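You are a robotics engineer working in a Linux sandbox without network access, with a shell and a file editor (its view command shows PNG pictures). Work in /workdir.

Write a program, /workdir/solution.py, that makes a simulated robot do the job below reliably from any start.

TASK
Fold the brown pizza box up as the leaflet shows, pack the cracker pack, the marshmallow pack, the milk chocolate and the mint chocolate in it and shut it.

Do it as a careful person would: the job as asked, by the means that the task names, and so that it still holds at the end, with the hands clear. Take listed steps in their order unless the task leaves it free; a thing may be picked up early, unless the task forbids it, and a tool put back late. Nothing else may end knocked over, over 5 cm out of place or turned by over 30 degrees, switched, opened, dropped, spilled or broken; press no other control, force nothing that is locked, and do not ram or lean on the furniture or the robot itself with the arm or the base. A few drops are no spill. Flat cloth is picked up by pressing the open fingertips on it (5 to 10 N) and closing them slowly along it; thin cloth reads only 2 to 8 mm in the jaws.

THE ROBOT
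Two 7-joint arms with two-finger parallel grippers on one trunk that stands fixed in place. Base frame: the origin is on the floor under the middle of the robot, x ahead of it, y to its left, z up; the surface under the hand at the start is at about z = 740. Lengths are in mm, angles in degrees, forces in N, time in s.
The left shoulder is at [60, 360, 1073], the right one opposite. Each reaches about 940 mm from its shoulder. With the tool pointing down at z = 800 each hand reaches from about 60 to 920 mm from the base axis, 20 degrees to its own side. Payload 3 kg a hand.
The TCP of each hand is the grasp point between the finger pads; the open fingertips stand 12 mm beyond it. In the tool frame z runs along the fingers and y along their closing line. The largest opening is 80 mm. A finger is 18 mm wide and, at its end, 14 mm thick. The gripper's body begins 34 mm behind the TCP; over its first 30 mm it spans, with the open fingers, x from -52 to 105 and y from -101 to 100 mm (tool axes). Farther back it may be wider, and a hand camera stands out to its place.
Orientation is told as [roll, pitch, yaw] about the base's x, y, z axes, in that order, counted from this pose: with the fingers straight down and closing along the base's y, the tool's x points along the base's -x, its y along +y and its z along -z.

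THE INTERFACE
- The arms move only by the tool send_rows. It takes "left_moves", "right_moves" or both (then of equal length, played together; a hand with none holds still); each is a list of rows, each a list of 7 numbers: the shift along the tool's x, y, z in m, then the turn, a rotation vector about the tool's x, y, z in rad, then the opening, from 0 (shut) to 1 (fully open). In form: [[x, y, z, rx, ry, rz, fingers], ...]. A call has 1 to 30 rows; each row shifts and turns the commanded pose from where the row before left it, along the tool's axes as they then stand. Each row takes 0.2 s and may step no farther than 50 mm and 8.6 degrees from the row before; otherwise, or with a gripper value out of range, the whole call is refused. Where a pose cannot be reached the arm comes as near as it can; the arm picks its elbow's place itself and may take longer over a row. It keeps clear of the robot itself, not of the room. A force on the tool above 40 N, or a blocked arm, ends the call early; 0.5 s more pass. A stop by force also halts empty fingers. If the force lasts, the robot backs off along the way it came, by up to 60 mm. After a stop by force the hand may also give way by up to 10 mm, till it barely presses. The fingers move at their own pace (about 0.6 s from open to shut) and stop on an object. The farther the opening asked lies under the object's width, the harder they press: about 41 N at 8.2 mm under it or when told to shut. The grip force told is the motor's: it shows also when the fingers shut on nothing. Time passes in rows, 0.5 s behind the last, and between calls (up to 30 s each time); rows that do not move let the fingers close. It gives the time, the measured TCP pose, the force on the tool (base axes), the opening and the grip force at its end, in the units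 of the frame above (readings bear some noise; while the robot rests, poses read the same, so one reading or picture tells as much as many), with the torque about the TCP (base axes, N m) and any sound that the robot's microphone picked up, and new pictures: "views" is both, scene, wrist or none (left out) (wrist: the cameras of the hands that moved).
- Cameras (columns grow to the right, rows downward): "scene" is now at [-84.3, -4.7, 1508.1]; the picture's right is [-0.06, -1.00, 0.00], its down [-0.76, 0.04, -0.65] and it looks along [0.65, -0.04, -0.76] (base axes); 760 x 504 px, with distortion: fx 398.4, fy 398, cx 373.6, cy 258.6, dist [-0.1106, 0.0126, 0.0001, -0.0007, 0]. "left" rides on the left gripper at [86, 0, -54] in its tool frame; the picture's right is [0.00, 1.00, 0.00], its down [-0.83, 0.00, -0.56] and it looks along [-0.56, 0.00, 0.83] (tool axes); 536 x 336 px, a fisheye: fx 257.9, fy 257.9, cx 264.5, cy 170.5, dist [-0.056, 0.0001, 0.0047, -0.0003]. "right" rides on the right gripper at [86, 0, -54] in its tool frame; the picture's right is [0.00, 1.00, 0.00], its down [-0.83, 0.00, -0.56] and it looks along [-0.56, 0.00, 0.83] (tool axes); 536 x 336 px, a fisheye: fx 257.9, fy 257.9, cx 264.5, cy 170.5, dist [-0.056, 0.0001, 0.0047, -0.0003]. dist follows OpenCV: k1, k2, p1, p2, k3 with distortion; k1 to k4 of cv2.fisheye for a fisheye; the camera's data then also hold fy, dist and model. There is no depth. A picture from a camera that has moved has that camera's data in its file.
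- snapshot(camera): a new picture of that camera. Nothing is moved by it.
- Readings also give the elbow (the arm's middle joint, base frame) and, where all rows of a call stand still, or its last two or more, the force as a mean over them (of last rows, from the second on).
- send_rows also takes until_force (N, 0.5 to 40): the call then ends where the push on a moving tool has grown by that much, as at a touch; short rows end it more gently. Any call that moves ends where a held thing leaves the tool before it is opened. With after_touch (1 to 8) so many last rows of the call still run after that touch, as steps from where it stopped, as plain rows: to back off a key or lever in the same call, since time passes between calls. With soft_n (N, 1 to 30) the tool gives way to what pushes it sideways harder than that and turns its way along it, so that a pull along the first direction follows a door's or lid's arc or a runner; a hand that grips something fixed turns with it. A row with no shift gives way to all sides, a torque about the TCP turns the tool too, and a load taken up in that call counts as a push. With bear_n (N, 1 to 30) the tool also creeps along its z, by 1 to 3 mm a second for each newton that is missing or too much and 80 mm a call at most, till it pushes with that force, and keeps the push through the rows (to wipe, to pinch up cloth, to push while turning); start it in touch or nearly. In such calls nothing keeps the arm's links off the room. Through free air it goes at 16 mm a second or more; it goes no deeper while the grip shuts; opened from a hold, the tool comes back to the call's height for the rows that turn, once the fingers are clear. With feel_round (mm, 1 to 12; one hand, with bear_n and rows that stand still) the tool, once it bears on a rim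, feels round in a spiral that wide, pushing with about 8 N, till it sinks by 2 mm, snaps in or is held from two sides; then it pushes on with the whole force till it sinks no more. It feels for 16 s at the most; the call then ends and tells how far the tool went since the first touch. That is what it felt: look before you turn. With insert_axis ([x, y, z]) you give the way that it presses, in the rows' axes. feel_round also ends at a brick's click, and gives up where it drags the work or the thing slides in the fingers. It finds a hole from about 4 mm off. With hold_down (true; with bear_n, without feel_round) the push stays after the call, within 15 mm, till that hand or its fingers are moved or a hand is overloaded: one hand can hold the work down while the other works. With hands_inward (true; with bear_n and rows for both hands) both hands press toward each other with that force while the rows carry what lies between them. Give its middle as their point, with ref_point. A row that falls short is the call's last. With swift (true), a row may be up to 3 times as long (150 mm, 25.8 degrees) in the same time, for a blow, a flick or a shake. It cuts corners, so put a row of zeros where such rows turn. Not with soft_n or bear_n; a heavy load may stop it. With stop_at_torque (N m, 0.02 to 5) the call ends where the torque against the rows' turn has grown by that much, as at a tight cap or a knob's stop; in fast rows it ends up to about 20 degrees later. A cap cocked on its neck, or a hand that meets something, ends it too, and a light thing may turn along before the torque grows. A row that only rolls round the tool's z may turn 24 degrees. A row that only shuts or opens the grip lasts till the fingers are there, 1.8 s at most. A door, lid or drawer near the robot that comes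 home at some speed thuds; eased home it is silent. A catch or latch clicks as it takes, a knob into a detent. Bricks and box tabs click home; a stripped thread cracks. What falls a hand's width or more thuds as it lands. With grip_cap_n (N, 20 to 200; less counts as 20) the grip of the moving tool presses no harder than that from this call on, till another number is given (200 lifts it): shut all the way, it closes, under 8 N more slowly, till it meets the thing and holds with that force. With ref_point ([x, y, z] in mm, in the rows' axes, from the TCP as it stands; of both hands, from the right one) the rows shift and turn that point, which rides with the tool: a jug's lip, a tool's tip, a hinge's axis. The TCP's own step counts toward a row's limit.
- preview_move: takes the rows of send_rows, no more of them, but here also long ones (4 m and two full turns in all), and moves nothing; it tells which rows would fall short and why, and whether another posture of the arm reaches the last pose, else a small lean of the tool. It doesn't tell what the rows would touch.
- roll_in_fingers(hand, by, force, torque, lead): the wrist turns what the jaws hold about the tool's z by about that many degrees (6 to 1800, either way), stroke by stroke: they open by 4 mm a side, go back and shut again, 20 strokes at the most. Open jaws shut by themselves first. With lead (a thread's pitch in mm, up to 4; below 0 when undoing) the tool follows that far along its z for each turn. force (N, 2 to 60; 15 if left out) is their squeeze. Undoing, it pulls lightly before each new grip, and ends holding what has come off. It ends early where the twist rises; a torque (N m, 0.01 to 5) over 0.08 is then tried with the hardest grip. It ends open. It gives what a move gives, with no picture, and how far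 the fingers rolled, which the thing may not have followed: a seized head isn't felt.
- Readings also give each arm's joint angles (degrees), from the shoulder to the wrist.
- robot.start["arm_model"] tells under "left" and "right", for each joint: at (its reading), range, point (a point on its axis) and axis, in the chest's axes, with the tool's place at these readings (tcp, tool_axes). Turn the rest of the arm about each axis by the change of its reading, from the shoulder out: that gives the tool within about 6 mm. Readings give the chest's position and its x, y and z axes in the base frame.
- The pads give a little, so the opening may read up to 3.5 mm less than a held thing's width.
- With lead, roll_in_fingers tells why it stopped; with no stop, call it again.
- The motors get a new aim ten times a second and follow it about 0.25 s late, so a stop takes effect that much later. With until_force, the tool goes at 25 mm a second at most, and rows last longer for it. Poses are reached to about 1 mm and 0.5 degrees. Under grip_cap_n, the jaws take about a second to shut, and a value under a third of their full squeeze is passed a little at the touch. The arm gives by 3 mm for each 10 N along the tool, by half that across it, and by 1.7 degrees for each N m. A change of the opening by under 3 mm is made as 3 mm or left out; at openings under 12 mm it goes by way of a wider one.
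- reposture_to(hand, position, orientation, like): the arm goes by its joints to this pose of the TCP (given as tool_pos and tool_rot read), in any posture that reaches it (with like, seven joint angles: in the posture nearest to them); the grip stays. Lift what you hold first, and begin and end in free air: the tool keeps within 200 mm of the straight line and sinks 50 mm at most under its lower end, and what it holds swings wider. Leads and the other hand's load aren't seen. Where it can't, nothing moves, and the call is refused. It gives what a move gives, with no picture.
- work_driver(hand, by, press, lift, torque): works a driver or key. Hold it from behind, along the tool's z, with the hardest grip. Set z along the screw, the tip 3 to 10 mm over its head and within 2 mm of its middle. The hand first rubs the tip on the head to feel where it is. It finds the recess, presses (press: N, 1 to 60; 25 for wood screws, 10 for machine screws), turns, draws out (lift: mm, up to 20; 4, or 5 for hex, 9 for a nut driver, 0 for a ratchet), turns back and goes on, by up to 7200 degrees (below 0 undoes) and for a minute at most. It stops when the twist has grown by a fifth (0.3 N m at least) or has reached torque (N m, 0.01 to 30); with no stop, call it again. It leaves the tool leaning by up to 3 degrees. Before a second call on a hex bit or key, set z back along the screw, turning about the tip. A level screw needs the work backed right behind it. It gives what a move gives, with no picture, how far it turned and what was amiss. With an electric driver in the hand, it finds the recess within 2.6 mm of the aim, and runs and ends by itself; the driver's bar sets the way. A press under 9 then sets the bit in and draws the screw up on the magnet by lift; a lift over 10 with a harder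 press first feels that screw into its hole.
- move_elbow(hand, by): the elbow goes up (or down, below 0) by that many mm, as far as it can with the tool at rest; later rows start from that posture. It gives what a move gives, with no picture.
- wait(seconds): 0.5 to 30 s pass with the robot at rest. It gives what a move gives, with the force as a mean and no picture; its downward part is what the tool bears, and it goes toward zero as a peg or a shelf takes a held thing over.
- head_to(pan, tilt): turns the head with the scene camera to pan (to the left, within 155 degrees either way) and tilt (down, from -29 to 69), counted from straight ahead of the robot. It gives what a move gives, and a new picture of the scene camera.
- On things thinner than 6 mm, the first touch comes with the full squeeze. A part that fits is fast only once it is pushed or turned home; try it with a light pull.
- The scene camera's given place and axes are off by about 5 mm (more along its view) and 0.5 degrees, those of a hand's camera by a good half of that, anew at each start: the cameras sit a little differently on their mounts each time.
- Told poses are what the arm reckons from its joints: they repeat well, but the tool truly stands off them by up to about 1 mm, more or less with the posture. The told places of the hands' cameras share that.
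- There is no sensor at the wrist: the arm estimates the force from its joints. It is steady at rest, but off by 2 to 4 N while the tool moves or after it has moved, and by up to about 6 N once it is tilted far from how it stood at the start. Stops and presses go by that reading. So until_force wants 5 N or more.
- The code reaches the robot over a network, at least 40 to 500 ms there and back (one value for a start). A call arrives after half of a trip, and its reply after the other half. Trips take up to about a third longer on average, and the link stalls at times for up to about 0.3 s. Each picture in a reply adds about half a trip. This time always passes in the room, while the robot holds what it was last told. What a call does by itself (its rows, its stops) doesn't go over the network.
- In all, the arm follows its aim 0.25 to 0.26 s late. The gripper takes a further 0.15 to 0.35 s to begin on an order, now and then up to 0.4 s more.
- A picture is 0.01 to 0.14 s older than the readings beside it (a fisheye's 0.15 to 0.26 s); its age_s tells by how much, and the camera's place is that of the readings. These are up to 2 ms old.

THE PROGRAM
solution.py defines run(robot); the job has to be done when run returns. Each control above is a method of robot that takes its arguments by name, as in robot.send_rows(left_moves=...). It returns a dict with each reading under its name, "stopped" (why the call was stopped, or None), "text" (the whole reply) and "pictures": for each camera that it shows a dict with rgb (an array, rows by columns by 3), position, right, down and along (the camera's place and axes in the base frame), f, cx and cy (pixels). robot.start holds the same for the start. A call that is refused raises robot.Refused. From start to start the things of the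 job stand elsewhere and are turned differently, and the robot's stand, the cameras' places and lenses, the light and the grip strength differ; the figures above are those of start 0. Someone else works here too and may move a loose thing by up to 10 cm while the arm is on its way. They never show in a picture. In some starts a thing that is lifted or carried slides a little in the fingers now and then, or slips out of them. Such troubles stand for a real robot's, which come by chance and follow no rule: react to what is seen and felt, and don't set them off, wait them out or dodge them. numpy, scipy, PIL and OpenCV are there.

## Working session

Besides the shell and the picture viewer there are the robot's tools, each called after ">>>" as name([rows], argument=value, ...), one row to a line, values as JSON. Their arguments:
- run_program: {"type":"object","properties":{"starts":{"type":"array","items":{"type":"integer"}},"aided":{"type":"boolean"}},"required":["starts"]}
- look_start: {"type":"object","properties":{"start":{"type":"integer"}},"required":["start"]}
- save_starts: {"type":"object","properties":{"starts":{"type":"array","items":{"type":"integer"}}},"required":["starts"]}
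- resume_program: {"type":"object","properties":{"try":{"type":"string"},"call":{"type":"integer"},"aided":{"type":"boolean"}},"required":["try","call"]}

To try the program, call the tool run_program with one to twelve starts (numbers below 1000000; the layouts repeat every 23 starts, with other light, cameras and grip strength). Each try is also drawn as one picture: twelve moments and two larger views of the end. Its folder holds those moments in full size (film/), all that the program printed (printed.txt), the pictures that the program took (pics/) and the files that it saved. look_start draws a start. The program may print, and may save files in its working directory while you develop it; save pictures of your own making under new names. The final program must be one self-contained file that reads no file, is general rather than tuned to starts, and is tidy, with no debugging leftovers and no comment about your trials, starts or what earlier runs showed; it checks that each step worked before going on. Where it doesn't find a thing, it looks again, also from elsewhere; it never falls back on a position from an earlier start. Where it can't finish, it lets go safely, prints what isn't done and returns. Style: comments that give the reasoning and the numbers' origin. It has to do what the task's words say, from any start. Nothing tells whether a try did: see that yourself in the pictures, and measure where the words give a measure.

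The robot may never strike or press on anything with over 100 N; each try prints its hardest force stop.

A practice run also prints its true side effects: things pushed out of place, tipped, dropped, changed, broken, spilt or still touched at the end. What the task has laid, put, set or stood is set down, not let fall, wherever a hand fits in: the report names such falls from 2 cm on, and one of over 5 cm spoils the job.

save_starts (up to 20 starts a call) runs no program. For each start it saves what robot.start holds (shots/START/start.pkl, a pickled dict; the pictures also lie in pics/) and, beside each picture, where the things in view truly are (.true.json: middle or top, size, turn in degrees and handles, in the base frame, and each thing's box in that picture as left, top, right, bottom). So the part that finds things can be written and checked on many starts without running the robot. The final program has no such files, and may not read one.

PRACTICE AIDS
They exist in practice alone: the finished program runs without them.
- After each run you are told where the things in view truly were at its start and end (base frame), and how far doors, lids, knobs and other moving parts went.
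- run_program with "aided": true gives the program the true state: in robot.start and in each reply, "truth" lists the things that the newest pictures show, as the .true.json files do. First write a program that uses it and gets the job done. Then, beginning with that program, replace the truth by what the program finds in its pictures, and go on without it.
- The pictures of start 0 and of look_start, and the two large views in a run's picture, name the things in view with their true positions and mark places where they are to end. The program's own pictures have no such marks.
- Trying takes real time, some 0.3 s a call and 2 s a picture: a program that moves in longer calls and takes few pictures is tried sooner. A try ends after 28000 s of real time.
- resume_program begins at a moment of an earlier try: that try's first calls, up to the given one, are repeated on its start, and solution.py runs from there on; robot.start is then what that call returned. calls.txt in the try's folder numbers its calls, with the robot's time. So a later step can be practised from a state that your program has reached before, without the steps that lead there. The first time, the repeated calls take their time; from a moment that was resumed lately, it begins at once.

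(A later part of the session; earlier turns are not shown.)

```bash
cd /workdir && ls dev && wc -l dev/p*.py && cat dev/mk.sh && cat dev/p4.py
```

```text
cal043.pkl
dr.py
dry.py
dryjob.py
e1.py
e10.py
e11.py
e12.py
e13.py
e14.py
e15.py
e16.py
e17.py
e18.py
e19.py
e2.py
e20.py
e21.py
e22.py
e23.py
e24.py
e3.py
e4.py
e5.py
e6.py
e7.py
e8.py
e9.py
ft.py
hook.py
k1.py
k2.py
k3.py
kin.py
lib0.py
lib1.py
lib2.py
mk.sh
mkres.py
mont.py
ms.py
p0.py
p1.py
p1_old.py
p1b.py
p2.py
p2_047.py
p3.py
p3_047.py
p3_049.py
p4.py
p4_047.py
p4_049.py
p4_053.py
p4_058.py
res.py
tables.pkl
top.py
tr.sh
viz.py
vt.py
x1.py
x2.py
x3.py
x4.py
    78 dev/p0.py
   321 dev/p1.py
   271 dev/p1_old.py
   103 dev/p1b.py
   158 dev/p2.py
   149 dev/p2_047.py
   251 dev/p3.py
   207 dev/p3_047.py
   248 dev/p3_049.py
   862 dev/p4.py
   675 dev/p4_047.py
   819 dev/p4_049.py
   830 dev/p4_053.py
   839 dev/p4_058.py
  5811 total
#!/bin/sh
# mk.sh [extra files]: builds solution.py
cd /workdir/dev && cat p0.py p1.py p1b.py p2.py p3.py p4.py "$@" > ../solution.py && python3 -c "import ast;ast.parse(open('../solution.py').read())" && wc -l ../solution.py


# ---------------------------------------------------------------------------------------------------
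# The job
# ---------------------------------------------------------------------------------------------------
# Where each pack goes, in this order: x, y, the direction of its length and the height of its underside.  The floor
# has no room for all four and the fingers, so the chocolates lie on the big packs, 43 mm high under a lid at 46.
# Then its bounds, which keep it clear of the wings (x = 73), the flap (y = -72), the ears and the other packs.
Place = namedtuple('Place', 'x y yaw level half_width front back')
PLACES = {'cracker pack': Place(0, 45, 0, 3, 70, 13.5, 78), 'marshmallow pack': Place(0, -26, 90, 3, 38, -69, 18),
          'milk chocolate': Place(0, 45, 0, 25, 70, 13.5, 78), 'mint chocolate': Place(0, -26, 90, 27, 70, -69, 78)}
OVER_WALLS = 64                     # the walls are 50 mm high, and a pack may sag in the jaws
SHUT = {'back': 87, 'lid': 93, 'flap': 86}
SPRUNG = {'back': 50, 'lid': 50, 'flap': 55}        # a lid whose flap has not caught
ASIDE = {hand: Pose(vec(470, -400 * k, TABLE_Z + 300), DOWN, 80) for hand, k in SIDE.items()}


class Job:
    def __init__(self, robot):
        self.robot, self.arms = robot, Arms(robot)
        self.mounts = {camera: np.zeros(6) for camera in ('scene', *HANDS)}
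        self.card = {}              # the card's colour in each camera
        self.box = self.table = self.places = None
        self.folds = {}             # the angle of each crease that is not flat
        self.packs = {}             # the frame under each pack
        self.packed = set()
        self.views = []

    def insist(self, act, has_worked, goes=3):
        """Repeats a step till it is seen to have worked.  Each go starts from what the last look showed."""
        for _ in range(goes):
            try:
                act()
            except Trouble as trouble:
                print(f'Letting go, since {trouble}.')
                self.let_go()
            if has_worked():
                return
        raise Trouble(f'it did not work in {goes} goes')

    # ---- Moving ----

    def go(self, hand, *poses, **options):
        """One hand through poses in the box frame."""
        self.arms.move({hand: [self.box.pose(pose) for pose in poses]}, **options)

    def go_together(self, hands, at, *points, **options):
        """The hands through the poses at(hand, *point) in the box frame."""
        self.arms.move({hand: [self.box.pose(at(hand, *point)) for point in points] for hand in hands}, **options)

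    def rise(self, hands, height):
        lifts = {hand: TABLE_Z + height - self.arms.aim[hand].p[2] for hand in hands}
        self.arms.move({hand: [raised(self.arms.aim[hand], up)] for hand, up in lifts.items() if up > 1})

    def fly(self, hand, pose, elbow_out=True):
        """To a high pose in the base frame, well above all that lies on the table."""
        self.rise([hand], 160)
        if not self.arms.reposture(hand, pose, elbow_out):
            # A long turn of the wrist may be refused; by way of the hand's place at the side it is two short ones.
            self.rise([hand], 260)
            self.arms.reposture(hand, ASIDE[hand], False)
            if not self.arms.reposture(hand, pose, elbow_out):
                self.arms.move({hand: [pose]})

    def stand_aside(self, *hands):
        """Out of the other hand's way and of the scene camera's view."""
        for hand in hands:
            if np.linalg.norm(self.arms.aim[hand].p - ASIDE[hand].p) > 5:
                self.fly(hand, ASIDE[hand], elbow_out=False)

    def let_go(self):
        """Sets down a pack, opens the hands wide, since folded card springs after them, and draws them out.
        Fingers that are shut on nothing stay so, lest they shove the box."""
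        hand, self.arms.carrying = self.arms.carrying, None
        if hand:
            self.arms.lower(hand, raised(self.arms.aim[hand], TABLE_Z + 18 - self.arms.aim[hand].p[2]), 10)
        opened = {hand: self.arms.aim[hand]._replace(opening=80 * (self.arms.opening(hand) > 1)) for hand in HANDS}
        self.arms.move({hand: [pose] for hand, pose in opened.items()}, rows=3, grip_cap_n=200)
        self.arms.move({hand: [drawn_back(pose, 50 * (pose.p[2] < TABLE_Z + 200))] for hand, pose in opened.items()}, 10)

    def feel_table(self, poses):
        """How much higher to aim poses whose fingertips touch the table by reckoning, so that they truly do.  The
        reckoning is off by up to 1.7 mm and a stretched arm stays 2 mm above its aim: too much for card of 3 mm."""
        def heights():
            return {hand: self.arms.measured(hand).p[2] - self.box.pose(pose).p[2] for hand, pose in poses.items()}

        self.go_together(poses, lambda hand, up: raised(poses[hand], up), (4.5,), step=20)
        lag = {hand: height - 4.5 for hand, height in heights().items()}
        self.go_together(poses, lambda hand, up: raised(poses[hand], up - lag[hand]), (-0.5,), step=0.7)
        if max(heights().values()) > 2.5:
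            raise Trouble('a finger came down on the card')
        return {hand: height - lag[hand] for hand, height in heights().items()}

    def check_pinch(self, hands, thickness=3):
        if any(abs(self.arms.opening(hand) - thickness) > 1 + thickness / 4 for hand in hands):
            raise Trouble('the jaws do not hold the card')

    def clamp(self, pose, thickness=9.5):
        """The left hand takes a wall; the finished front wall has three layers."""
        self.go('left', drawn_back(pose, 90), drawn_back(pose, 60))
        self.go('left', pose, step=15)
        self.go('left', pose._replace(opening=0), rows=2)
        self.check_pinch(['left'], thickness)

    def set_box(self, frame):
        """Notes a new place of the box, and so of what is packed in it."""
        self.packs.update({name: self.box.carry(self.packs[name], frame) for name in self.packed})
        self.box = frame

    def drag(self, pose, goal):
        self.arms.move({'left': [frame.pose(pose._replace(opening=0)) for frame in between_frames(self.box, goal, 10)[1:]]})
        self.set_box(goal)

    def keep_place(self, place, anyway=False):
        """Brings the box back if it has got far from the place where the arms reach it."""
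        if anyway or apart(self.box, place, 100) > 35:
            if self.angle('left side') > 70:
                pose = hand_at((-FLOOR_X, 0, 20), -Z, -Y, 34)
                self.clamp(pose, 3)
                self.drag(pose, place)
                self.go('left', pose, rows=2)
            elif max(map(self.angle, PANELS)) < 10:
                self.carry(place)
            self.look()

    # ---- Seeing ----

    def view(self, camera):
        return View(camera, self.robot.snapshot(camera=camera)['pictures'][camera], self.mounts[camera])

    def find_blank(self):
        """Finds the flat blank with the scene camera, turning the head if need be."""
        self.stand_aside(*HANDS)
        for pan, tilt in ((-5, 50), (-25, 55), (15, 45)):
            self.robot.head_to(pan=pan, tilt=tilt)
            scene = self.view('scene')
            frame = search_box([scene], Frame(550, -50, TABLE_Z, -90), {}, 300, range(-120, 121, 3))
            frame, _, counts = fit_box([scene], frame, {}, reach=12)
            if share_met(counts) > 0.4:
                return scene, frame
        raise Trouble('the blank is nowhere to be seen')

    def calibrate(self, frame):
        """The cameras sit up to 11 mm off their told places.  Two views from each hand, turned 120 degrees against
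        each other, tell these errors apart from the blank's place."""
        x, y, _ = frame.out((0, 40, 0))
        views = []
        for ahead, yaw in ((-80, 30), (60, 150)):
            poses = {hand: Pose(vec(min(x, 560) + ahead, y - 170 * k, TABLE_Z + 190), turn(Z, k * yaw) @ DOWN, 80)
                     for hand, k in SIDE.items()}
            if views:
                self.arms.move({hand: [pose] for hand, pose in poses.items()})
            else:
                for hand, pose in poses.items():
                    self.fly(hand, pose)
            self.arms.wait(0.5)
            views += [self.view(hand) for hand in HANDS]
        frame = search_box(views, frame, {}, 120, range(-30, 31, 2))
        mounts = {hand: np.zeros(6) for hand in HANDS}
        for reach in (12, 7):
            frame, _, counts = fit_box(views, frame, {}, mounts=mounts, reach=reach)
        self.mounts.update(mounts)
        return views, frame, share_met(counts)

    def survey(self):
        """Calibrates the cameras on the blank and finds the table's corner and the packs."""
        for _ in range(3):
            self.mounts = {camera: np.zeros(6) for camera in self.mounts}
            scene, rough = self.find_blank()
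            views, self.box, share = self.calibrate(rough)
            if share < 0.5 or apart(rough, self.box) > 40:      # hidden, or moved between the pictures
                continue
            self.mounts['scene'][:3] = (self.box.origin - rough.origin) @ scene.told_axes
            scene.remount(self.mounts['scene'])
            self.box, _, _ = fit_box(views + [scene], self.box, {}, mounts=self.mounts)
            self.card = {view.name: card_colour(view, self.box) for view in views + [scene]}
            self.table = next(filter(None, (find_table(view, self.box) for view in [scene] + views)), None)
            if self.table:
                self.places = plan_places(self.table)
                self.find_packs(PACKS, scene)
                return
        raise Trouble('the blank or the table was not made out')

    def find_packs(self, names, scene=None):
        """Seeks the packs all over the table: with the scene camera, then from above with the left hand's."""
        missing = list(names)
        for spot in (None, (520, 150), (700, 250), (680, -30)):
            if spot:
                self.fly('left', Pose(vec(*spot, TABLE_Z + 240), turn(Z, -30) @ DOWN, 80), elbow_out=False)
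                view = self.view('left')
            elif scene:
                view = scene
            else:
                self.stand_aside(*HANDS)
                view = self.view('scene')
            for name in list(missing):
                found = find_pack(view, self.card[view.name], name, Frame(680, 50, TABLE_Z, 0), 420, 2)
                if found:
                    self.packs[name] = Frame(*found.origin[:2], top_at(found.origin, self.supports()), found.yaw)
                    missing.remove(name)
            if not missing:
                return
            self.stand_aside('right')
        raise Trouble('not found: ' + ', '.join(missing))

    def see_packs(self, hand):
        """Brings up to date the loose packs near the hand's camera.  Gives the names of those that it sees.
        One picture does not tell a pack's height, so it is taken to lie on whatever is under it."""
        view, supports, seen = self.view(hand), self.supports(), []
        levels = sorted({TABLE_Z} | {frame.origin[2] + size[2] for frame, size in supports})
        for name in self.packs.keys() - self.packed:
            last = self.packs[name]
            for level in levels:
                found = find_pack(view, self.card[hand], name, Frame(*last.origin[:2], level, last.yaw), 170)
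                if found and np.linalg.norm((found.origin - view.eye)[:2]) < 220 and top_at(found.origin, supports) == level:
                    self.packs[name] = Frame(*found.origin, last.yaw + wrap(found.yaw - last.yaw, 180))
                    seen.append(name)
                    break
        return seen

    def views_from_above(self, hands, up=0):
        """Takes the hands to their lookouts.  One that is out of reach of it looks from as near to it as it gets."""
        self.rise(hands, 120)
        goals = {hand: self.box.pose(raised(lookout(hand), up)) for hand in hands}
        for hand, goal in goals.items():
            while reach_of(hand, goals[hand])[0] > STRETCH - 20:
                goals[hand] = goal._replace(p=goals[hand].p + 10 * unit((SHOULDER[hand] - goal.p) * (1, 1, 0)))
        self.arms.move({hand: [hand_at(goal.p - TIP * Z, -Z, self.arms.aim[hand].R[:, 0], 80)] for hand, goal in goals.items()})
        for hand, goal in goals.items():
            self.fly(hand, goal)
        return [self.view(hand) for hand in hands]

    def look(self, hands=HANDS):
        """Finds the box anew with the hands' cameras; failing that, all over the table and with the scene camera too."""
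        self.stand_aside(*set(HANDS) - set(hands))
        with contextlib.suppress(Trouble):
            self.views = self.views_from_above(hands)
            if self.locate():
                return
        self.stand_aside(*HANDS)
        self.views = [self.view('scene')] + self.views_from_above(hands, 70)
        if not self.locate(reach=270, turns=100):
            raise Trouble('the box is not to be seen')

    def locate(self, enough=0.25, reach=120, turns=45):
        """Fits the box to the views, both from where it should be and from where a search finds it.  Says whether
        it meets enough of the marks: over half at the right place and with the right creases, a fifth at a wrong one."""
        found = search_box(self.views, self.box, self.folds, reach, range(-turns, turns + 1, 2))
        frame, share = best_fit(self.views, (self.box, found), self.folds)
        if share > enough:
            self.set_box(frame)
        return share > enough

    def locate_by_pack(self):
        """Under a lid that has sprung up, the box lies in shade and shows few edges.  But the pack that went in last
        shows again, and tells where to seek them.  Says whether it does."""
        name = list(PLACES)[-1]
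        last = self.packs[name]
        found = next(filter(None, (find_pack(view, self.card[view.name], name, last, 170) for view in self.views)), None)
        if found:
            self.folds.update(SPRUNG)
< truncated lines 347-652 >
...and_at((SIDE[hand] * x, ends[hand] * y, 90), -Z, SIDE[hand] * X, 34)

        ends = {hand: PANELS[name][3][1] for hand, name in ears.items()}        # -1 in front, 1 at the back
        found = {hand: min(self.angle(name), 90) for hand, name in ears.items()}
        self.keep_place(self.places[0])
        self.go_together(HANDS, clear, (135, 75))
        self.go_together(HANDS, as_found, (34, 80))
        self.go_together(HANDS, as_found, (34,), step=12)
        self.go_together(HANDS, as_found, (0,), rows=2)
        self.check_pinch(HANDS)
        for hand in HANDS:
            self.go(hand, *[at(hand, angle, 0) for angle in np.linspace(found[hand], 148, 20)])
            self.check_pinch([hand])
            self.folds[ears[hand]] = 86
        self.arms.wait(3)
        self.go_together(HANDS, at, *[(angle, 0) for angle in range(140, 99, -8)])
        self.go_together(HANDS, at, (100, 26), rows=2)
        self.go_together(HANDS, at, (100, 26, 85))
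        self.go_together(HANDS, clear, (125, 75))

    def fold_ears(self):
        def has_worked():
            self.look()
            return min([self.measure(name) for name in ears.values()]) > 70

        for left, right in (('front', 'back'), ('back', 'front')):
            ears = {'left': f'left {left} ear', 'right': f'right {right} ear'}
            self.insist(lambda: self.turn_ears(ears), has_worked)

    def hold_down(self):
        """The right hand presses on the lid with about 20 N, leaning out of the left hand's way."""
        def at(z):
            return hand_at((0, 215, z + FINGER_X * sin(35)), -Z * cos(35) - X * sin(35), X, 80)
        self.go('right', at(90), at(12))
        self.go('right', at(-4), step=4)

    def lift_front(self):
        """From beyond the table's edge, the left hand pushes on the free end of the front wall's strip and swings
        it up about the crease at the floor."""
        def at(y, z, lean=0):
            return corner_at(vec(0, y, z), -Y, lean)

        def on_arc(angle, push):
            return at(-FLOOR_Y - 98 * cos(angle) + push, 99 * sin(angle) - 5, -np.clip(0.55 * (angle - 55), 0, 25))

        self.go('left', at(TIP_Y - 10, 90), at(TIP_Y - 10, 20))
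        self.go('left', at(TIP_Y - 10, -8), step=8)
        self.go('left', at(TIP_Y + 4, -8), step=2)
        self.go('left', at(TIP_Y + 7, 18), step=3)
        self.go('left', *[on_arc(angle, 5 if angle < 62 else 7) for angle in range(18, 100, 3)])
        self.arms.wait(3)
        self.go('left', *[on_arc(angle, -2) for angle in range(95, 44, -6)], at(-170, 110))
        self.folds['front'] = 55

    def crease_top(self):
        """Pinches the inner wall and bends the strip at the first of its two close creases.  Left to itself the
        second one takes all the bend, and the tabs then miss their slots.  A push along the wall keeps it straight."""
        def at(front, top, inner, push=0, opening=0, along=22):
            ways = [vec(0, -cos(angle), sin(angle)) for angle in np.cumsum((front, top, inner))]
            return hand_at(vec(0, -FLOOR_Y, HALF) + vec(WALL - push, 7, along) @ ways, -ways[2], -X, opening)

        def through(*keys):
            self.go('left', *[at(*point) for a, b in zip(keys, keys[1:]) for point in np.linspace(a, b, 6)[1:]])

        found = self.angle('front'), 2, 1, 0
        self.go('left', at(*found, 60, 75))
        self.go('left', at(*found, 60), step=12)
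        self.go('left', at(*found), rows=2)
        self.check_pinch(['left'])
        through(found, (82, 6, 4, 2), (82, 14, 8, 5), (80, 32, 8, 5), (62, 55, 8, 4), (40, 88, 4, 3))
        self.folds.update(front=66, top=58)
        self.arms.wait(3)
        through((40, 88, 4, 3), (48, 54, 0, 0))
        self.go('left', at(48, 54, 0, 0, 30), rows=2)
        self.go('left', at(48, 42, 0, 0, 30, 65), step=15)

    def roll_in(self):
        """The open left hand rolls the inner wall over the ears with its inner finger, while its outer finger backs
        the front wall; then the jaws shut on both."""
        def at(y, z, opening, lean=0):              # y and z are the outer pad's
            across = Y * cos(lean) - Z * sin(lean)
            return hand_at(vec(0, y, z) + opening / 2 * across, np.cross(across, X), -X, opening)

        def through(*points):
            for point in points:
                self.go('left', at(*point), step=3, rows=4)

        if self.angle('inner') < 30:
            # The inner wall has to press the ears down, and so draw the sides upright, before the front wall
            # is upright: else that gets between the sides and blocks them.
            self.go('left', at(-189, 125, 40), at(-189, 80, 40), at(-130, 80, 40))
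            through((-118, 74, 40), (-110.5, 57.5, 38, -8), (-103, 41, 36, -15), (-89, 39, 38, -15), (-89, 41, 45, -5))
        else:                                       # it has been in before, and now hangs over the ears like a hook
            self.go('left', at(-170, 100, 42, -40), at(-150, 28, 42, -40))
            through((-104, 36, 42, -40), (-88, 41, 42, -40), (-88, 42, 44, -20), (-90, 43, 46))
        through((-89, 34, 45))
        self.rise(['right'], 110)                   # from here on the jaws hold the wall against themselves
        through((-88, 27, 40), (-88, 18, 32), (-90, 20, 33, 8), (-90, 12, 33, 8))
        for _ in range(4):
            # Leaning inward, the inner pad lifts the tabs over the floor.
            through((-89, 11.5, 23, 8), (-89, 11, 17, 8), (-87.5, 11, 14))
            # The palm, 46 mm above the tips, then bears on the wall with 10 N, so that the tabs drop into their slots
            # as the jaws shut.  With the pads off the card again, it presses them home with 20 N.
            through((-87.5, 2, 14), (-80.5, 2, 0), (-89, 2, 17), (-91, -3, 21))
            if self.arms.clicks >= 2:
                break
        self.folds.update({'front': 90, 'top': 86, 'inner': 94, 'left side': 89, 'right side': 89,
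                           'left front ear': 90, 'right front ear': 90})
        self.go('left', at(-120, 12, 75), rows=2)
        self.go('left', at(-105, 100, 80))

    def end_overhangs(self):
        """Whether the fingers can get down at the strip's end while its crease lies on the table."""
        end = self.box.out([(x, TIP_Y + 7, 0) for x in (-FINGER_Y, FINGER_Y)])
        return on_table(self.table, end).max() < -6 and on_table(self.table, self.box.out(-FLOOR_Y * Y)) > 8

    def fold_front(self):
        def act():
            self.keep_place(self.places[0], anyway=self.angle('front') < 30 and not self.end_overhangs())
            self.hold_down()
            if self.angle('front') < 30:
                self.lift_front()
            if self.angle('top') < 30:
                self.crease_top()
            self.roll_in()

        def has_worked():
            # The tabs click as they lock.  Should that go unheard, the pictures decide: they meet over half of the
            # locked wall's marks, and a quarter if it has sprung out again.
            self.look()
            if self.angle('inner') > 80:
                if self.arms.clicks >= 2 or share_met(fit_box(self.views, self.box, self.folds)[2], ['top', 'inner']) > 0.5:
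                    return True
                self.folds.update(front=55, top=52, inner=62)
                self.locate()
            self.measure('front')
            return False

        self.insist(act, has_worked, 4)

    def fold_flap(self):
        """The flap gets only half a crease: the lid has no catch but the flap's spring against the front wall.
        The left hand holds the box against the push, and draws it to where the right hand reaches."""
        def act():
            self.go('right', corner_at(vec(60, 230, 200), X))
            self.clamp(pose)
            if self.angle('flap') < flap.enough:
                self.drag(pose, self.places[1])
                self.go('right', corner_at(vec(0, 300, 130), Y, -6, -1))
                self.raise_rims(flap)
                self.go('right', corner_at(vec(100, 220, 180), Y, -6, -1))
            self.drag(pose, self.places[2])
            self.go('left', pose, rows=2)

        flap, pose = Rims({'right': 'flap'}, 0 * Y, FLAP_Y, RIM, 94, 2, 36), front_clamp()
        self.insist(act, lambda: self.rims_stand(flap))

    # ---- Packing ----

    def lies_packed(self, name):
        self.look(['left'])
        place = PLACES[name]
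        x, y, z = self.box.into(self.packs[name].out(footprint(name))).T
        return abs(x).max() < place.half_width and place.front < y.min() and y.max() < place.back and z.max() < place.level + 3

    def pack(self):
        for name in PLACES:
            self.insist(lambda: self.move_pack(name, standing_box(self.box), True), lambda: self.lies_packed(name), 8)
            self.packed.add(name)

    # ---- Shutting ----

    def raise_back(self):
        """Pinches the flap and pulls the lid up by it, so that the back wall's crease bends and not the lid's."""
        def pinch(back, flap, opening=0, along=18):
            slope = back + flap
            return hand_at(on_flap(back, 0, flap, along), -vec(0, cos(slope), sin(slope)), X, opening)

        def above(y, z, opening):
            return hand_at((0, y, z), -Z, X, opening)

        def through(*keys):
            self.go('right', *[pinch(*point) for a, b in zip(keys, keys[1:]) for point in np.linspace(a, b, 12)[1:]])

        self.go('right', above(FLAP_Y + 13, 80, 34))
        self.go('right', above(FLAP_Y + 13, 16, 34), step=15)
        self.go('right', above(FLAP_Y, 20, 34), step=4)
        self.go('right', above(FLAP_Y, 20, 0))
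        self.check_pinch(['right'])
        through((0, 90), (35, 52), (92, 47))
        self.check_pinch(['right'])
        self.folds.update(back=35, lid=5)
        self.arms.wait(2)
        through((92, 47), (34, 52))
        self.go('right', pinch(34, 52, 80), rows=2)
        self.go('right', pinch(34, 52, 80, -5), step=8)

    def lower_lid(self):
        """The right hand's rear finger pushes the lid over, while the left hand holds the light box by a corner."""
        def behind(back, lid, along):
            if back + lid >= 90:
                return rear_finger_at(on_lid(back, lid, along, -HALF))
            return rear_finger_at(on_lid(back, lid, LID + HALF, -HALF) - np.interp(back + lid, (45, 75), (5, 13.5)) * Z)

        def press(z, out=0):
            across = -X * cos(51) - Z * sin(51)
            return hand_at(vec(-73.5 - out, -87, z) - FINGER_X * across, X * sin(51) - Z * cos(51), across)

        def through(*keys):
            self.go('right', *[behind(*point) for a, b in zip(keys, keys[1:]) for point in np.linspace(a, b, 12)])

        self.go('left', press(70), press(58))
        self.go('left', press(45), step=3)
        if self.angle('lid') < 25:
            keys = (33, 0, 147), (80, 8, 147), (90, 17, 146)
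        else:                                       # it has been over before
            keys = (self.angle('back'), self.angle('lid') - 5, 147), (75, 40, 146)
        if self.arms.aim['right'].p[2] > TABLE_Z + 200:
            self.go('right', raised(behind(*keys[0]), 90))
            self.go('right', behind(*keys[0]), step=12)
        through(*keys, (91, 47, 148))
        self.folds.update(SPRUNG)
        self.go('left', press(60), press(70, 50))
        self.go('right', *[behind(*point) for point in np.linspace((91, 47, 148), (90, 58, 145), 5)[1:]])

    def tuck_flap(self):
        """The right hand straddles the lid's end: its rear finger presses the lid down while its front finger bends
        the flap inside the front wall.  The left hand stands behind the back wall against that push."""
        def straddle(gape, flap, along=28, more=0):
            front = on_flap(86, 94 - gape, flap, along, -HALF)
            rear = min((on_lid(86, 94 - gape, d, -HALF) for d in range(50, 150)),
                       key=lambda point: abs(np.linalg.norm(point - front) - 80))
            _, y, z = rear - front
            return rear_finger_at(rear + more * Y, math.degrees(math.atan2(z, y)))

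        def on_top(gape, along=100):
            return rear_finger_at(on_lid(86, 94 - gape, along, -HALF))

        self.go('left', backstop(-170, 110, 110), backstop(-60, 110, 90), backstop(-25, 100, 32))
        self.go('left', backstop(-25, 87.5, 32), step=4)
        # The front finger comes from well above the flap: met edge on, that would be pushed straight.
        self.go('right', straddle(30, 10), step=6)
        keys = (30, 10, 28, 0), (30, 44, 28, 0), (21, 80, 28, 3), (18, 98, 28, 5), (13, 98, 28, 5), (9.5, 92, 22, 4)
        self.go('right', *[straddle(*point) for a, b in zip(keys, keys[1:]) for point in np.linspace(a, b, 8)[1:]])
        self.go('right', on_top(9.5), step=4)
        self.go('right', on_top(-2), step=2)
        self.arms.move({'right': [self.box.pose(on_top(30))], 'left': [self.box.pose(backstop(-25, 110, 40))]}, 6)
        self.arms.move({'right': [self.box.pose(on_top(60, 140))], 'left': [self.box.pose(backstop(-120, 120, 100))]})

    def shut(self):
        def act():
            if self.angle('back') < 20:
                self.keep_place(self.places[2])
                pose = front_clamp(-35, 35, 45)
                self.clamp(pose)
                self.raise_back()
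                self.go('left', pose, rows=2)
                self.go('left', drawn_back(pose, 50))
            if self.angle('back') + self.angle('lid') < 150:
                self.lower_lid()
            self.tuck_flap()

        def has_worked():
            if self.angle('lid') < SPRUNG['lid']:       # the go ended before it was lowered
                self.look()
                return False
            self.folds.update(SHUT)
            self.views = self.views_from_above(HANDS)
            if not self.locate(enough=0.4):
                if self.locate_by_pack():
                    return False
                self.look()
            return self.angle('back') + self.measure('lid') > 176

        self.look()
        self.insist(act, has_worked)


def run(robot):
    job = Job(robot)
    steps = [('finding the things', job.survey), ('setting out the blank', job.set_out),
             ('folding the sides', job.fold_sides), ('folding the ears', job.fold_ears),
             ('folding the front wall', job.fold_front), ('folding the wings', job.fold_wings),
             ('folding the flap', job.fold_flap), ('packing', job.pack), ('shutting the lid', job.shut)]
    try:
        while steps:
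            steps[0][1]()
            del steps[0]
        print('The box is folded, packed and shut.')
    except Exception as trouble:                    # whatever went wrong, the hands have to let go
        print(f'Stopped at {steps[0][0]}: {trouble}.  Not done: {", ".join(name for name, _ in steps)}.')
    try:
        job.let_go()
        job.stand_aside(*HANDS)
    except (Trouble, robot.Refused) as trouble:
        print(f'The hands could not be drawn back: {trouble}.')
```

```bash
cd /workdir && sed -n 225,545p dev/p4.py
```

```text
        for hand, goal in goals.items():
            while reach_of(hand, goals[hand])[0] > STRETCH - 20:
                goals[hand] = goal._replace(p=goals[hand].p + 10 * unit((SHOULDER[hand] - goal.p) * (1, 1, 0)))
        self.arms.move({hand: [hand_at(goal.p - TIP * Z, -Z, self.arms.aim[hand].R[:, 0], 80)] for hand, goal in goals.items()})
        for hand, goal in goals.items():
            self.fly(hand, goal)
        return [self.view(hand) for hand in hands]

    def look(self, hands=HANDS):
        """Finds the box anew with the hands' cameras; failing that, all over the table and with the scene camera too."""
        self.stand_aside(*set(HANDS) - set(hands))
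        with contextlib.suppress(Trouble):
            self.views = self.views_from_above(hands)
            if self.locate():
                return
        self.stand_aside(*HANDS)
        self.views = [self.view('scene')] + self.views_from_above(hands, 70)
        if not self.locate(reach=270, turns=100):
            raise Trouble('the box is not to be seen')

    def locate(self, enough=0.25, reach=120, turns=45):
        """Fits the box to the views, both from where it should be and from where a search finds it.  Says whether
        it meets enough of the marks: over half at the right place and with the right creases, a fifth at a wrong one."""
        found = search_box(self.views, self.box, self.folds, reach, range(-turns, turns + 1, 2))
        frame, share = best_fit(self.views, (self.box, found), self.folds)
        if share > enough:
            self.set_box(frame)
        return share > enough

    def locate_by_pack(self):
        """Under a lid that has sprung up, the box lies in shade and shows few edges.  But the pack that went in last
        shows again, and tells where to seek them.  Says whether it does."""
        name = list(PLACES)[-1]
        last = self.packs[name]
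        found = next(filter(None, (find_pack(view, self.card[view.name], name, last, 170) for view in self.views)), None)
        if found:
            self.folds.update(SPRUNG)
            start = last.carry(self.box, Frame(*found.origin, last.yaw + wrap(found.yaw - last.yaw, 180)))
            self.set_box(best_fit(self.views, [start.moved(0, slid, 0) for slid in range(-8, 9, 4)], self.folds)[0])
        return bool(found)

    def angle(self, name):
        return self.folds.get(name, 0)

    def measure(self, name, unclear=None):
        """A crease's angle in the last views.  Where they do not show it, it is taken as unclear, or as reckoned."""
        angle, quality = measure_fold(self.views, self.box, self.folds, name, range(0, 112, 3))
        if quality > (0.25 if abs(angle - self.angle(name)) < 40 else 0.35):        # a surprise needs more proof
            self.box, self.folds, _ = fit_box(self.views, self.box, {**self.folds, name: angle}, [name], reach=3)
        elif unclear is not None:
            self.folds[name] = unclear
        return self.angle(name)

    # ---- Taking packs ----

    def supports(self):
        """What a pack may lie on besides the table: the floor and the lid of the folded box, and what is packed."""
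        card = [block(self.box, FLOOR_X, -FLOOR_Y, FLAP_Y, 2 * HALF)] if self.folds else []
        return card + [(self.packs[name], PACKS[name]) for name in self.packed]

    def blocks_beside(self, name):
        return [(frame, PACKS[other]) for other, frame in self.packs.items() if other != name]

    def blocks_now(self, name):
        if not self.folds:
            return self.blocks_beside(name)
        inside = top_at(self.packs[name].origin, self.supports()) > TABLE_Z
        return self.blocks_beside(name) + (walls_around if inside else standing_box)(self.box)

    def blocks_later(self, name):
        """What will be in the hand's way when the packs go in."""
        return self.blocks_beside(name) + standing_box(self.box if self.folds else self.places[2])

    def grasp_for(self, name, margin=MARGIN):
        return best_grasp(name, self.packs[name], self.blocks_now(name), margin)

    def lies_handy(self, name):
        grasp = best_grasp(name, self.packs[name], self.blocks_later(name))[1]
        return grasp and grasp.plain

    def spot_for(self, name, grasp, keep_off):
        return free_spot(name, self.packs[name], grasp, self.table, keep_off, self.blocks_now(name), self.blocks_later(name))

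    def held_frame(self, grasp):
        """The frame under a pack that is in this grasp."""
        aim = self.arms.aim[grasp.hand]
        axes = aim.R @ grasp.pose.R.T
        return Frame(*aim.p - axes @ grasp.pose.p, math.degrees(math.atan2(axes[1, 0], axes[0, 0])))

    def pick(self, name):
        """Looks at the pack from above its grasp, takes it and checks the jaws.  Gives the grasp."""
        sought, margin = False, MARGIN
        for _ in range(8):
            grasp, before = self.grasp_for(name, margin)[1] or self.grasp_for(name, 1)[1], self.packs[name]
            if not grasp:
                raise Trouble('there is no way to take the ' + name)
            hand, above = grasp.hand, raised(before.pose(grasp.pose), 85)
            self.stand_aside(*set(HANDS) - {hand})
            if apart(self.held_frame(grasp), before, 100) > 100 or abs(self.arms.aim[hand].p[2] - above.p[2]) > 10:
                self.fly(hand, raised(above, 70), elbow_out=False)
            self.arms.move({hand: [above]}, 20)
            if name not in self.see_packs(hand) and not sought:
                self.find_packs([name])             # glare may hide it from here; then this place is good enough
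                sought = True
            elif apart(before, self.packs[name], 40) < 8:       # else the grasp is chosen anew
                sought = False
                pose = self.packs[name].pose(grasp.pose)
                self.arms.move({hand: [raised(pose, 32)]}, 15)
                if self.arms.lower(hand, pose, 12):
                    self.arms.move({hand: [pose._replace(opening=0)]}, grip_cap_n=20)
                    # The pads give by up to 3.5 mm.  Jaws that stay 6 mm wider have met a corner.
                    if grasp.width - 5 < self.arms.opening(hand) < max(pose.opening - 12, grasp.width + 6):
                        self.arms.carrying = hand
                        return grasp._replace(twist=self.arms.reply[hand + '_joint angles'][6])
                    self.arms.move({hand: [pose]}, rows=2)
                margin += 3                         # something was in the way
        raise Trouble(f'the {name} could not be taken')

    def lay_aside(self, name, grasp, keep_off):
        """Lays the pack where it is out of the way and easy to take, lifting it no more than its way needs."""
        start = self.packs[name] = self.held_frame(grasp)
        goal, others = self.spot_for(name, grasp, keep_off)[1], self.blocks_now(name)
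        way, held = between_frames(start, goal, 25), grasp.pose._replace(opening=0)
        low = np.concatenate([frame.out(np.vstack([footprint(name), hand_points(grasp.pose)])) for frame in way[1:-1] or way])
        up = next((up for up in (6, 31) if clearance(low + up * Z, others).min() > 3), OVER_WALLS)
        self.arms.move({grasp.hand: [raised(start.pose(held), up)]}, 8)
        self.arms.move({grasp.hand: [raised(frame.pose(held), up) for frame in way[1:]]})
        self.arms.move({grasp.hand: [raised(goal.pose(held), 6)]}, 10)
        self.arms.lower(grasp.hand, raised(goal.pose(held), 0.3), 10)

    def lay_in(self, name, grasp):
        """Brings the pack down to its place in the box.  Says whether it got there, or sat up on an edge."""
        place, held = PLACES[name], grasp.pose._replace(opening=0)
        # A pack is the same either way round; the hand goes in with its camera to the left or the front.
        goal = self.box.moved(place.x, place.y, place.yaw).pose(held._replace(R=DOWN))
        self.arms.move({'left': [self.arms.aim['left']._replace(p=vec(*self.arms.aim['left'].p[:2], goal.p[2] + OVER_WALLS))]}, 12)
        self.arms.move({'left': [raised(goal, OVER_WALLS)]}, 25)
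        self.arms.lower('left', raised(goal, place.level), 10)
        return self.arms.aim['left'].p[2] - goal.p[2] < place.level + 9

    def move_pack(self, name, keep_off, into_box=False):
        """Takes a pack, lays it in the box or, where that cannot be done, aside, and sees where it has come to lie."""
        grasp = self.pick(name)
        try:
            if not (into_box and grasp.plain and self.lay_in(name, grasp)):
                self.lay_aside(name, grasp, keep_off)
        except Slip:
            print(f'The {name} slipped out.')
        hand, self.packs[name], self.arms.carrying = grasp.hand, self.held_frame(grasp), None
        opened = self.arms.aim[hand]._replace(opening=min(80, max(grasp.width, self.arms.opening(hand)) + 7))
        self.arms.move({hand: [opened]}, rows=3)
        self.arms.move({hand: [raised(opened, 45)]}, 12)
        self.arms.move({hand: [raised(opened, 85)._replace(opening=80)]}, grip_cap_n=200)
        if name not in self.see_packs(hand):
            self.find_packs([name])

    # ---- Setting out ----

    def work_room(self):
        """All that the blank and the fingers will sweep over from now on."""
        walls, flap, shut = self.places
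        y = edge_grips(self.box)[1]
        blocks = [block(walls, 153, SIDE_Y - 16, SIDE_Y + 16, 50), block(walls, 141, WING_Y - 16, WING_Y + 16, 50)]
        for frame in between_frames(self.box, walls, 18):
            blocks += [block(frame, *part, 50) for part in (
                (127, -140, 140), (80, -187, FLAP_Y + RIM), (115, LID_Y, FLAP_Y), (153, y - 16, y + 16))]
        return blocks + [block(frame, 85, -90, FLAP_Y + RIM + 25, 50)
                         for frame in between_frames(walls, flap, 25) + between_frames(flap, shut, 25)]

    def clear_packs(self):
        """Moves each pack that is in the way of the folding or cannot be taken plainly, the easiest first."""
        room = self.work_room()
        for _ in range(12):
            to_move = {}
            for name, frame in self.packs.items():
                if not self.lies_handy(name) or clearance(frame.out(footprint(name)), room).min() < 7:
                    cost, grasp = self.grasp_for(name)
                    to_move[name] = cost + (self.spot_for(name, grasp, room)[0] if grasp else 0)
            if not to_move:
                return
            name = min(to_move, key=to_move.get)
            if to_move[name] == math.inf:       # hemmed in: its nearest neighbour has to go first
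                name = min(set(self.packs) - {name}, key=lambda other: apart(self.packs[other], self.packs[name], 0))
            self.move_pack(name, room)
        raise Trouble('no room was found for the packs')

    def carry(self, goal):
        """Holds the flat blank between two fingertips on its side edges and brings it to the goal."""
        grips, _ = edge_grips(self.box)

        def at(hand, out, up):
            return raised(grips[hand]._replace(p=grips[hand].p + SIDE[hand] * out * X), up + level[hand])

        def squeeze():
            return sum(SIDE[hand] * self.arms.force(hand) @ self.box.axes[:, 0] for hand in HANDS) / 2

        level = dict.fromkeys(HANDS, 0)
        self.go_together(HANDS, at, (6.5, 60))
        level = self.feel_table({hand: at(hand, 6.5, 0) for hand in HANDS})
        self.go_together(HANDS, at, (6.5, 0.7), step=2)
        idle = squeeze()
        # 2.5 mm into each edge gives about 7 N: enough to lift it, a third of what buckles the sides.
        self.go_together(HANDS, at, (-2.5, 0.7), step=1.5)
        self.go_together(HANDS, at, (-2.5, 5.7), step=2)
        if squeeze() - idle < 1.5:
            raise Trouble('the blank slipped from the fingertips')
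        self.arms.move({hand: [frame.pose(at(hand, -2.5, 5.7)) for frame in between_frames(self.box, goal, 16)[1:]]
                        for hand in HANDS})
        self.box = goal
        self.go_together(HANDS, at, (-2.5, 1), step=2)
        self.go_together(HANDS, at, (6.5, 1), step=3)

    def set_out(self):
        """Clears the packs away and lays the blank square in front of the robot, its front end over the edge."""
        def act():
            self.clear_packs()
            planned = self.box
            self.look()
            if apart(self.box, planned) < 15:       # else other packs may now be in its way
                self.carry(self.places[0])

        def has_worked():
            self.look()
            return apart(self.box, self.places[0], 100) < 9

        self.insist(act, has_worked, 5)

    # ---- Folding ----

    def buckle(self, rims, hands):
        """No finger gets under a rim that lies flat.  So fingertips push on the free edges till the creases buckle,
        and follow the edges up to 55 degrees.  From there the rims spring back to 27."""
        both = len(hands) == 2

        def go(*points, **options):
            self.go_together(hands, rims.finger, *points, **options)

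        def push():
            return np.mean([self.arms.force(hand) @ self.box.axes @ rims.outward[hand] for hand in hands])

        def squeeze(x, z, wanted):
            # Two arms yield 1 mm each to at most 3.5 N; one arm against the other's hold 1 mm to 1.8 N.
            for _ in range(5):
                force = push() - idle
                if force > wanted - 2:
                    return x, force
                x -= (wanted - force) / (3.5 if both else 1.8)
                if x < rims.edge - (15 if both else 26):
                    break
                go((x, z), step=0.8)
            if push() - idle < wanted - 7:
                raise Trouble('the fingers missed the edge')
            return x, push() - idle

        def on_arc(angle, share=1):
            """Aims so far past the edge that the arms' give (3.3 N a mm upward) leaves a push along the rim, which
            keeps the finger from slipping, and one across it, which bends the crease."""
            along = share * np.interp(angle, (first, 30), (force, 17))
            across = share * np.interp(angle, (first, 20), (force * sin(first), 4.5))
            return (rims.hinge + rims.width * cos(angle) - (along * cos(angle) + across * sin(angle)) / stiffness,
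                    0.6 + rims.width * sin(angle) - (along * sin(angle) - across * cos(angle)) / 3.3)

        go((rims.edge + 3.5, 0.5), step=1.5)
        idle = push()
        x, _ = squeeze(rims.edge + 0.5, 0.5, 9)
        go((x, 8), step=1.5)                        # this lifts the edges, which gives the push a lever
        x, force = squeeze(x, 8, 24)                # the creases give at about 19 N
        first = math.degrees(math.asin(7.4 / rims.width))
        stiffness = force / (rims.hinge + rims.width * cos(first) - x)
        go(*map(on_arc, [*np.arange(first + 2, 35, 2), *np.arange(36, 56, 2.5)]))
        # The pads grip the edges, so they leave by the way they came, lest they drag the rims down.
        go(*[on_arc(angle, (angle - 32) / 22) for angle in (50, 46, 42, 38, 35, 32)])
        go((rims.hinge + (rims.width + 8) * cos(32), (rims.width + 8) * sin(32)), step=3)
        go((rims.edge + 6, 22), step=6)

    def push_over(self, rims, hand, start):
        def go(*points, **options):
            self.go_together([hand], rims.finger, *points, **options)

        go(*map(rims.behind, [*np.arange(start, rims.peak - 1, 4), rims.peak]))
        self.arms.wait(rims.hold)                   # a crease takes more set while it is held
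        go(*map(rims.behind, np.arange(rims.peak - 2, 88 if rims.pair else 40, -8)))
        if rims.pair:
            go((rims.foot[0], *rims.behind(90)[1:]), rims.foot, step=5)
        self.folds[rims.names[hand]] = SET * rims.peak

    def raise_rims(self, rims):
        """Folds up those of the rims that do not stand yet.  Pushed over together, the light blank would slide toward
        the weaker crease.  So one finger stands still as a stop: against a low rim, or at the foot of a finished one."""
        def near(hand, more, out=0):
            x, z, lean = rims.behind(angles[hand] + more)
            return rims.finger(hand, max(x, out), z, lean)

        angles = {hand: self.angle(name) for hand, name in rims.names.items()}
        to_do = sorted((hand for hand in angles if angles[hand] < rims.enough), key=lambda hand: -angles[hand])
        rims.level = dict.fromkeys(angles, 0)
        self.go_together(angles, rims.finger, (rims.edge + 4.5, 60))
        rims.level = self.feel_table({hand: rims.finger(hand, rims.edge + 4.5, 0) for hand in angles})
        for hand in angles.keys() - to_do:
            self.go_together([hand], rims.finger, (rims.edge, 8, 0), rims.foot, step=5)
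        if angles[to_do[0]] < 10:
            self.buckle(rims, to_do)
            angles.update(dict.fromkeys(to_do, 27))
        self.go_together(to_do, near, (-5, rims.edge + 6), (-5,), step=5)
        self.go_together(to_do, near, (3,), step=2)
        for hand in to_do:
            if angles[hand] >= 10:
                self.push_over(rims, hand, angles[hand] + 7)
        self.go_together(angles, rims.finger, (rims.edge + 4.5, 12, 0), step=6)
        self.go_together(angles, rims.finger, (rims.edge + 4.5, 90, 0))

    def rims_stand(self, rims):
        # The lookouts see a rim at about 60 degrees edge on, and then cannot make it out.
        self.look()
        return min([self.measure(name, unclear=60) for name in rims.names.values()]) >= rims.enough

    def fold_pair(self, part, *figures):
        def act():
            self.keep_place(self.places[0])
            self.raise_rims(rims)
```

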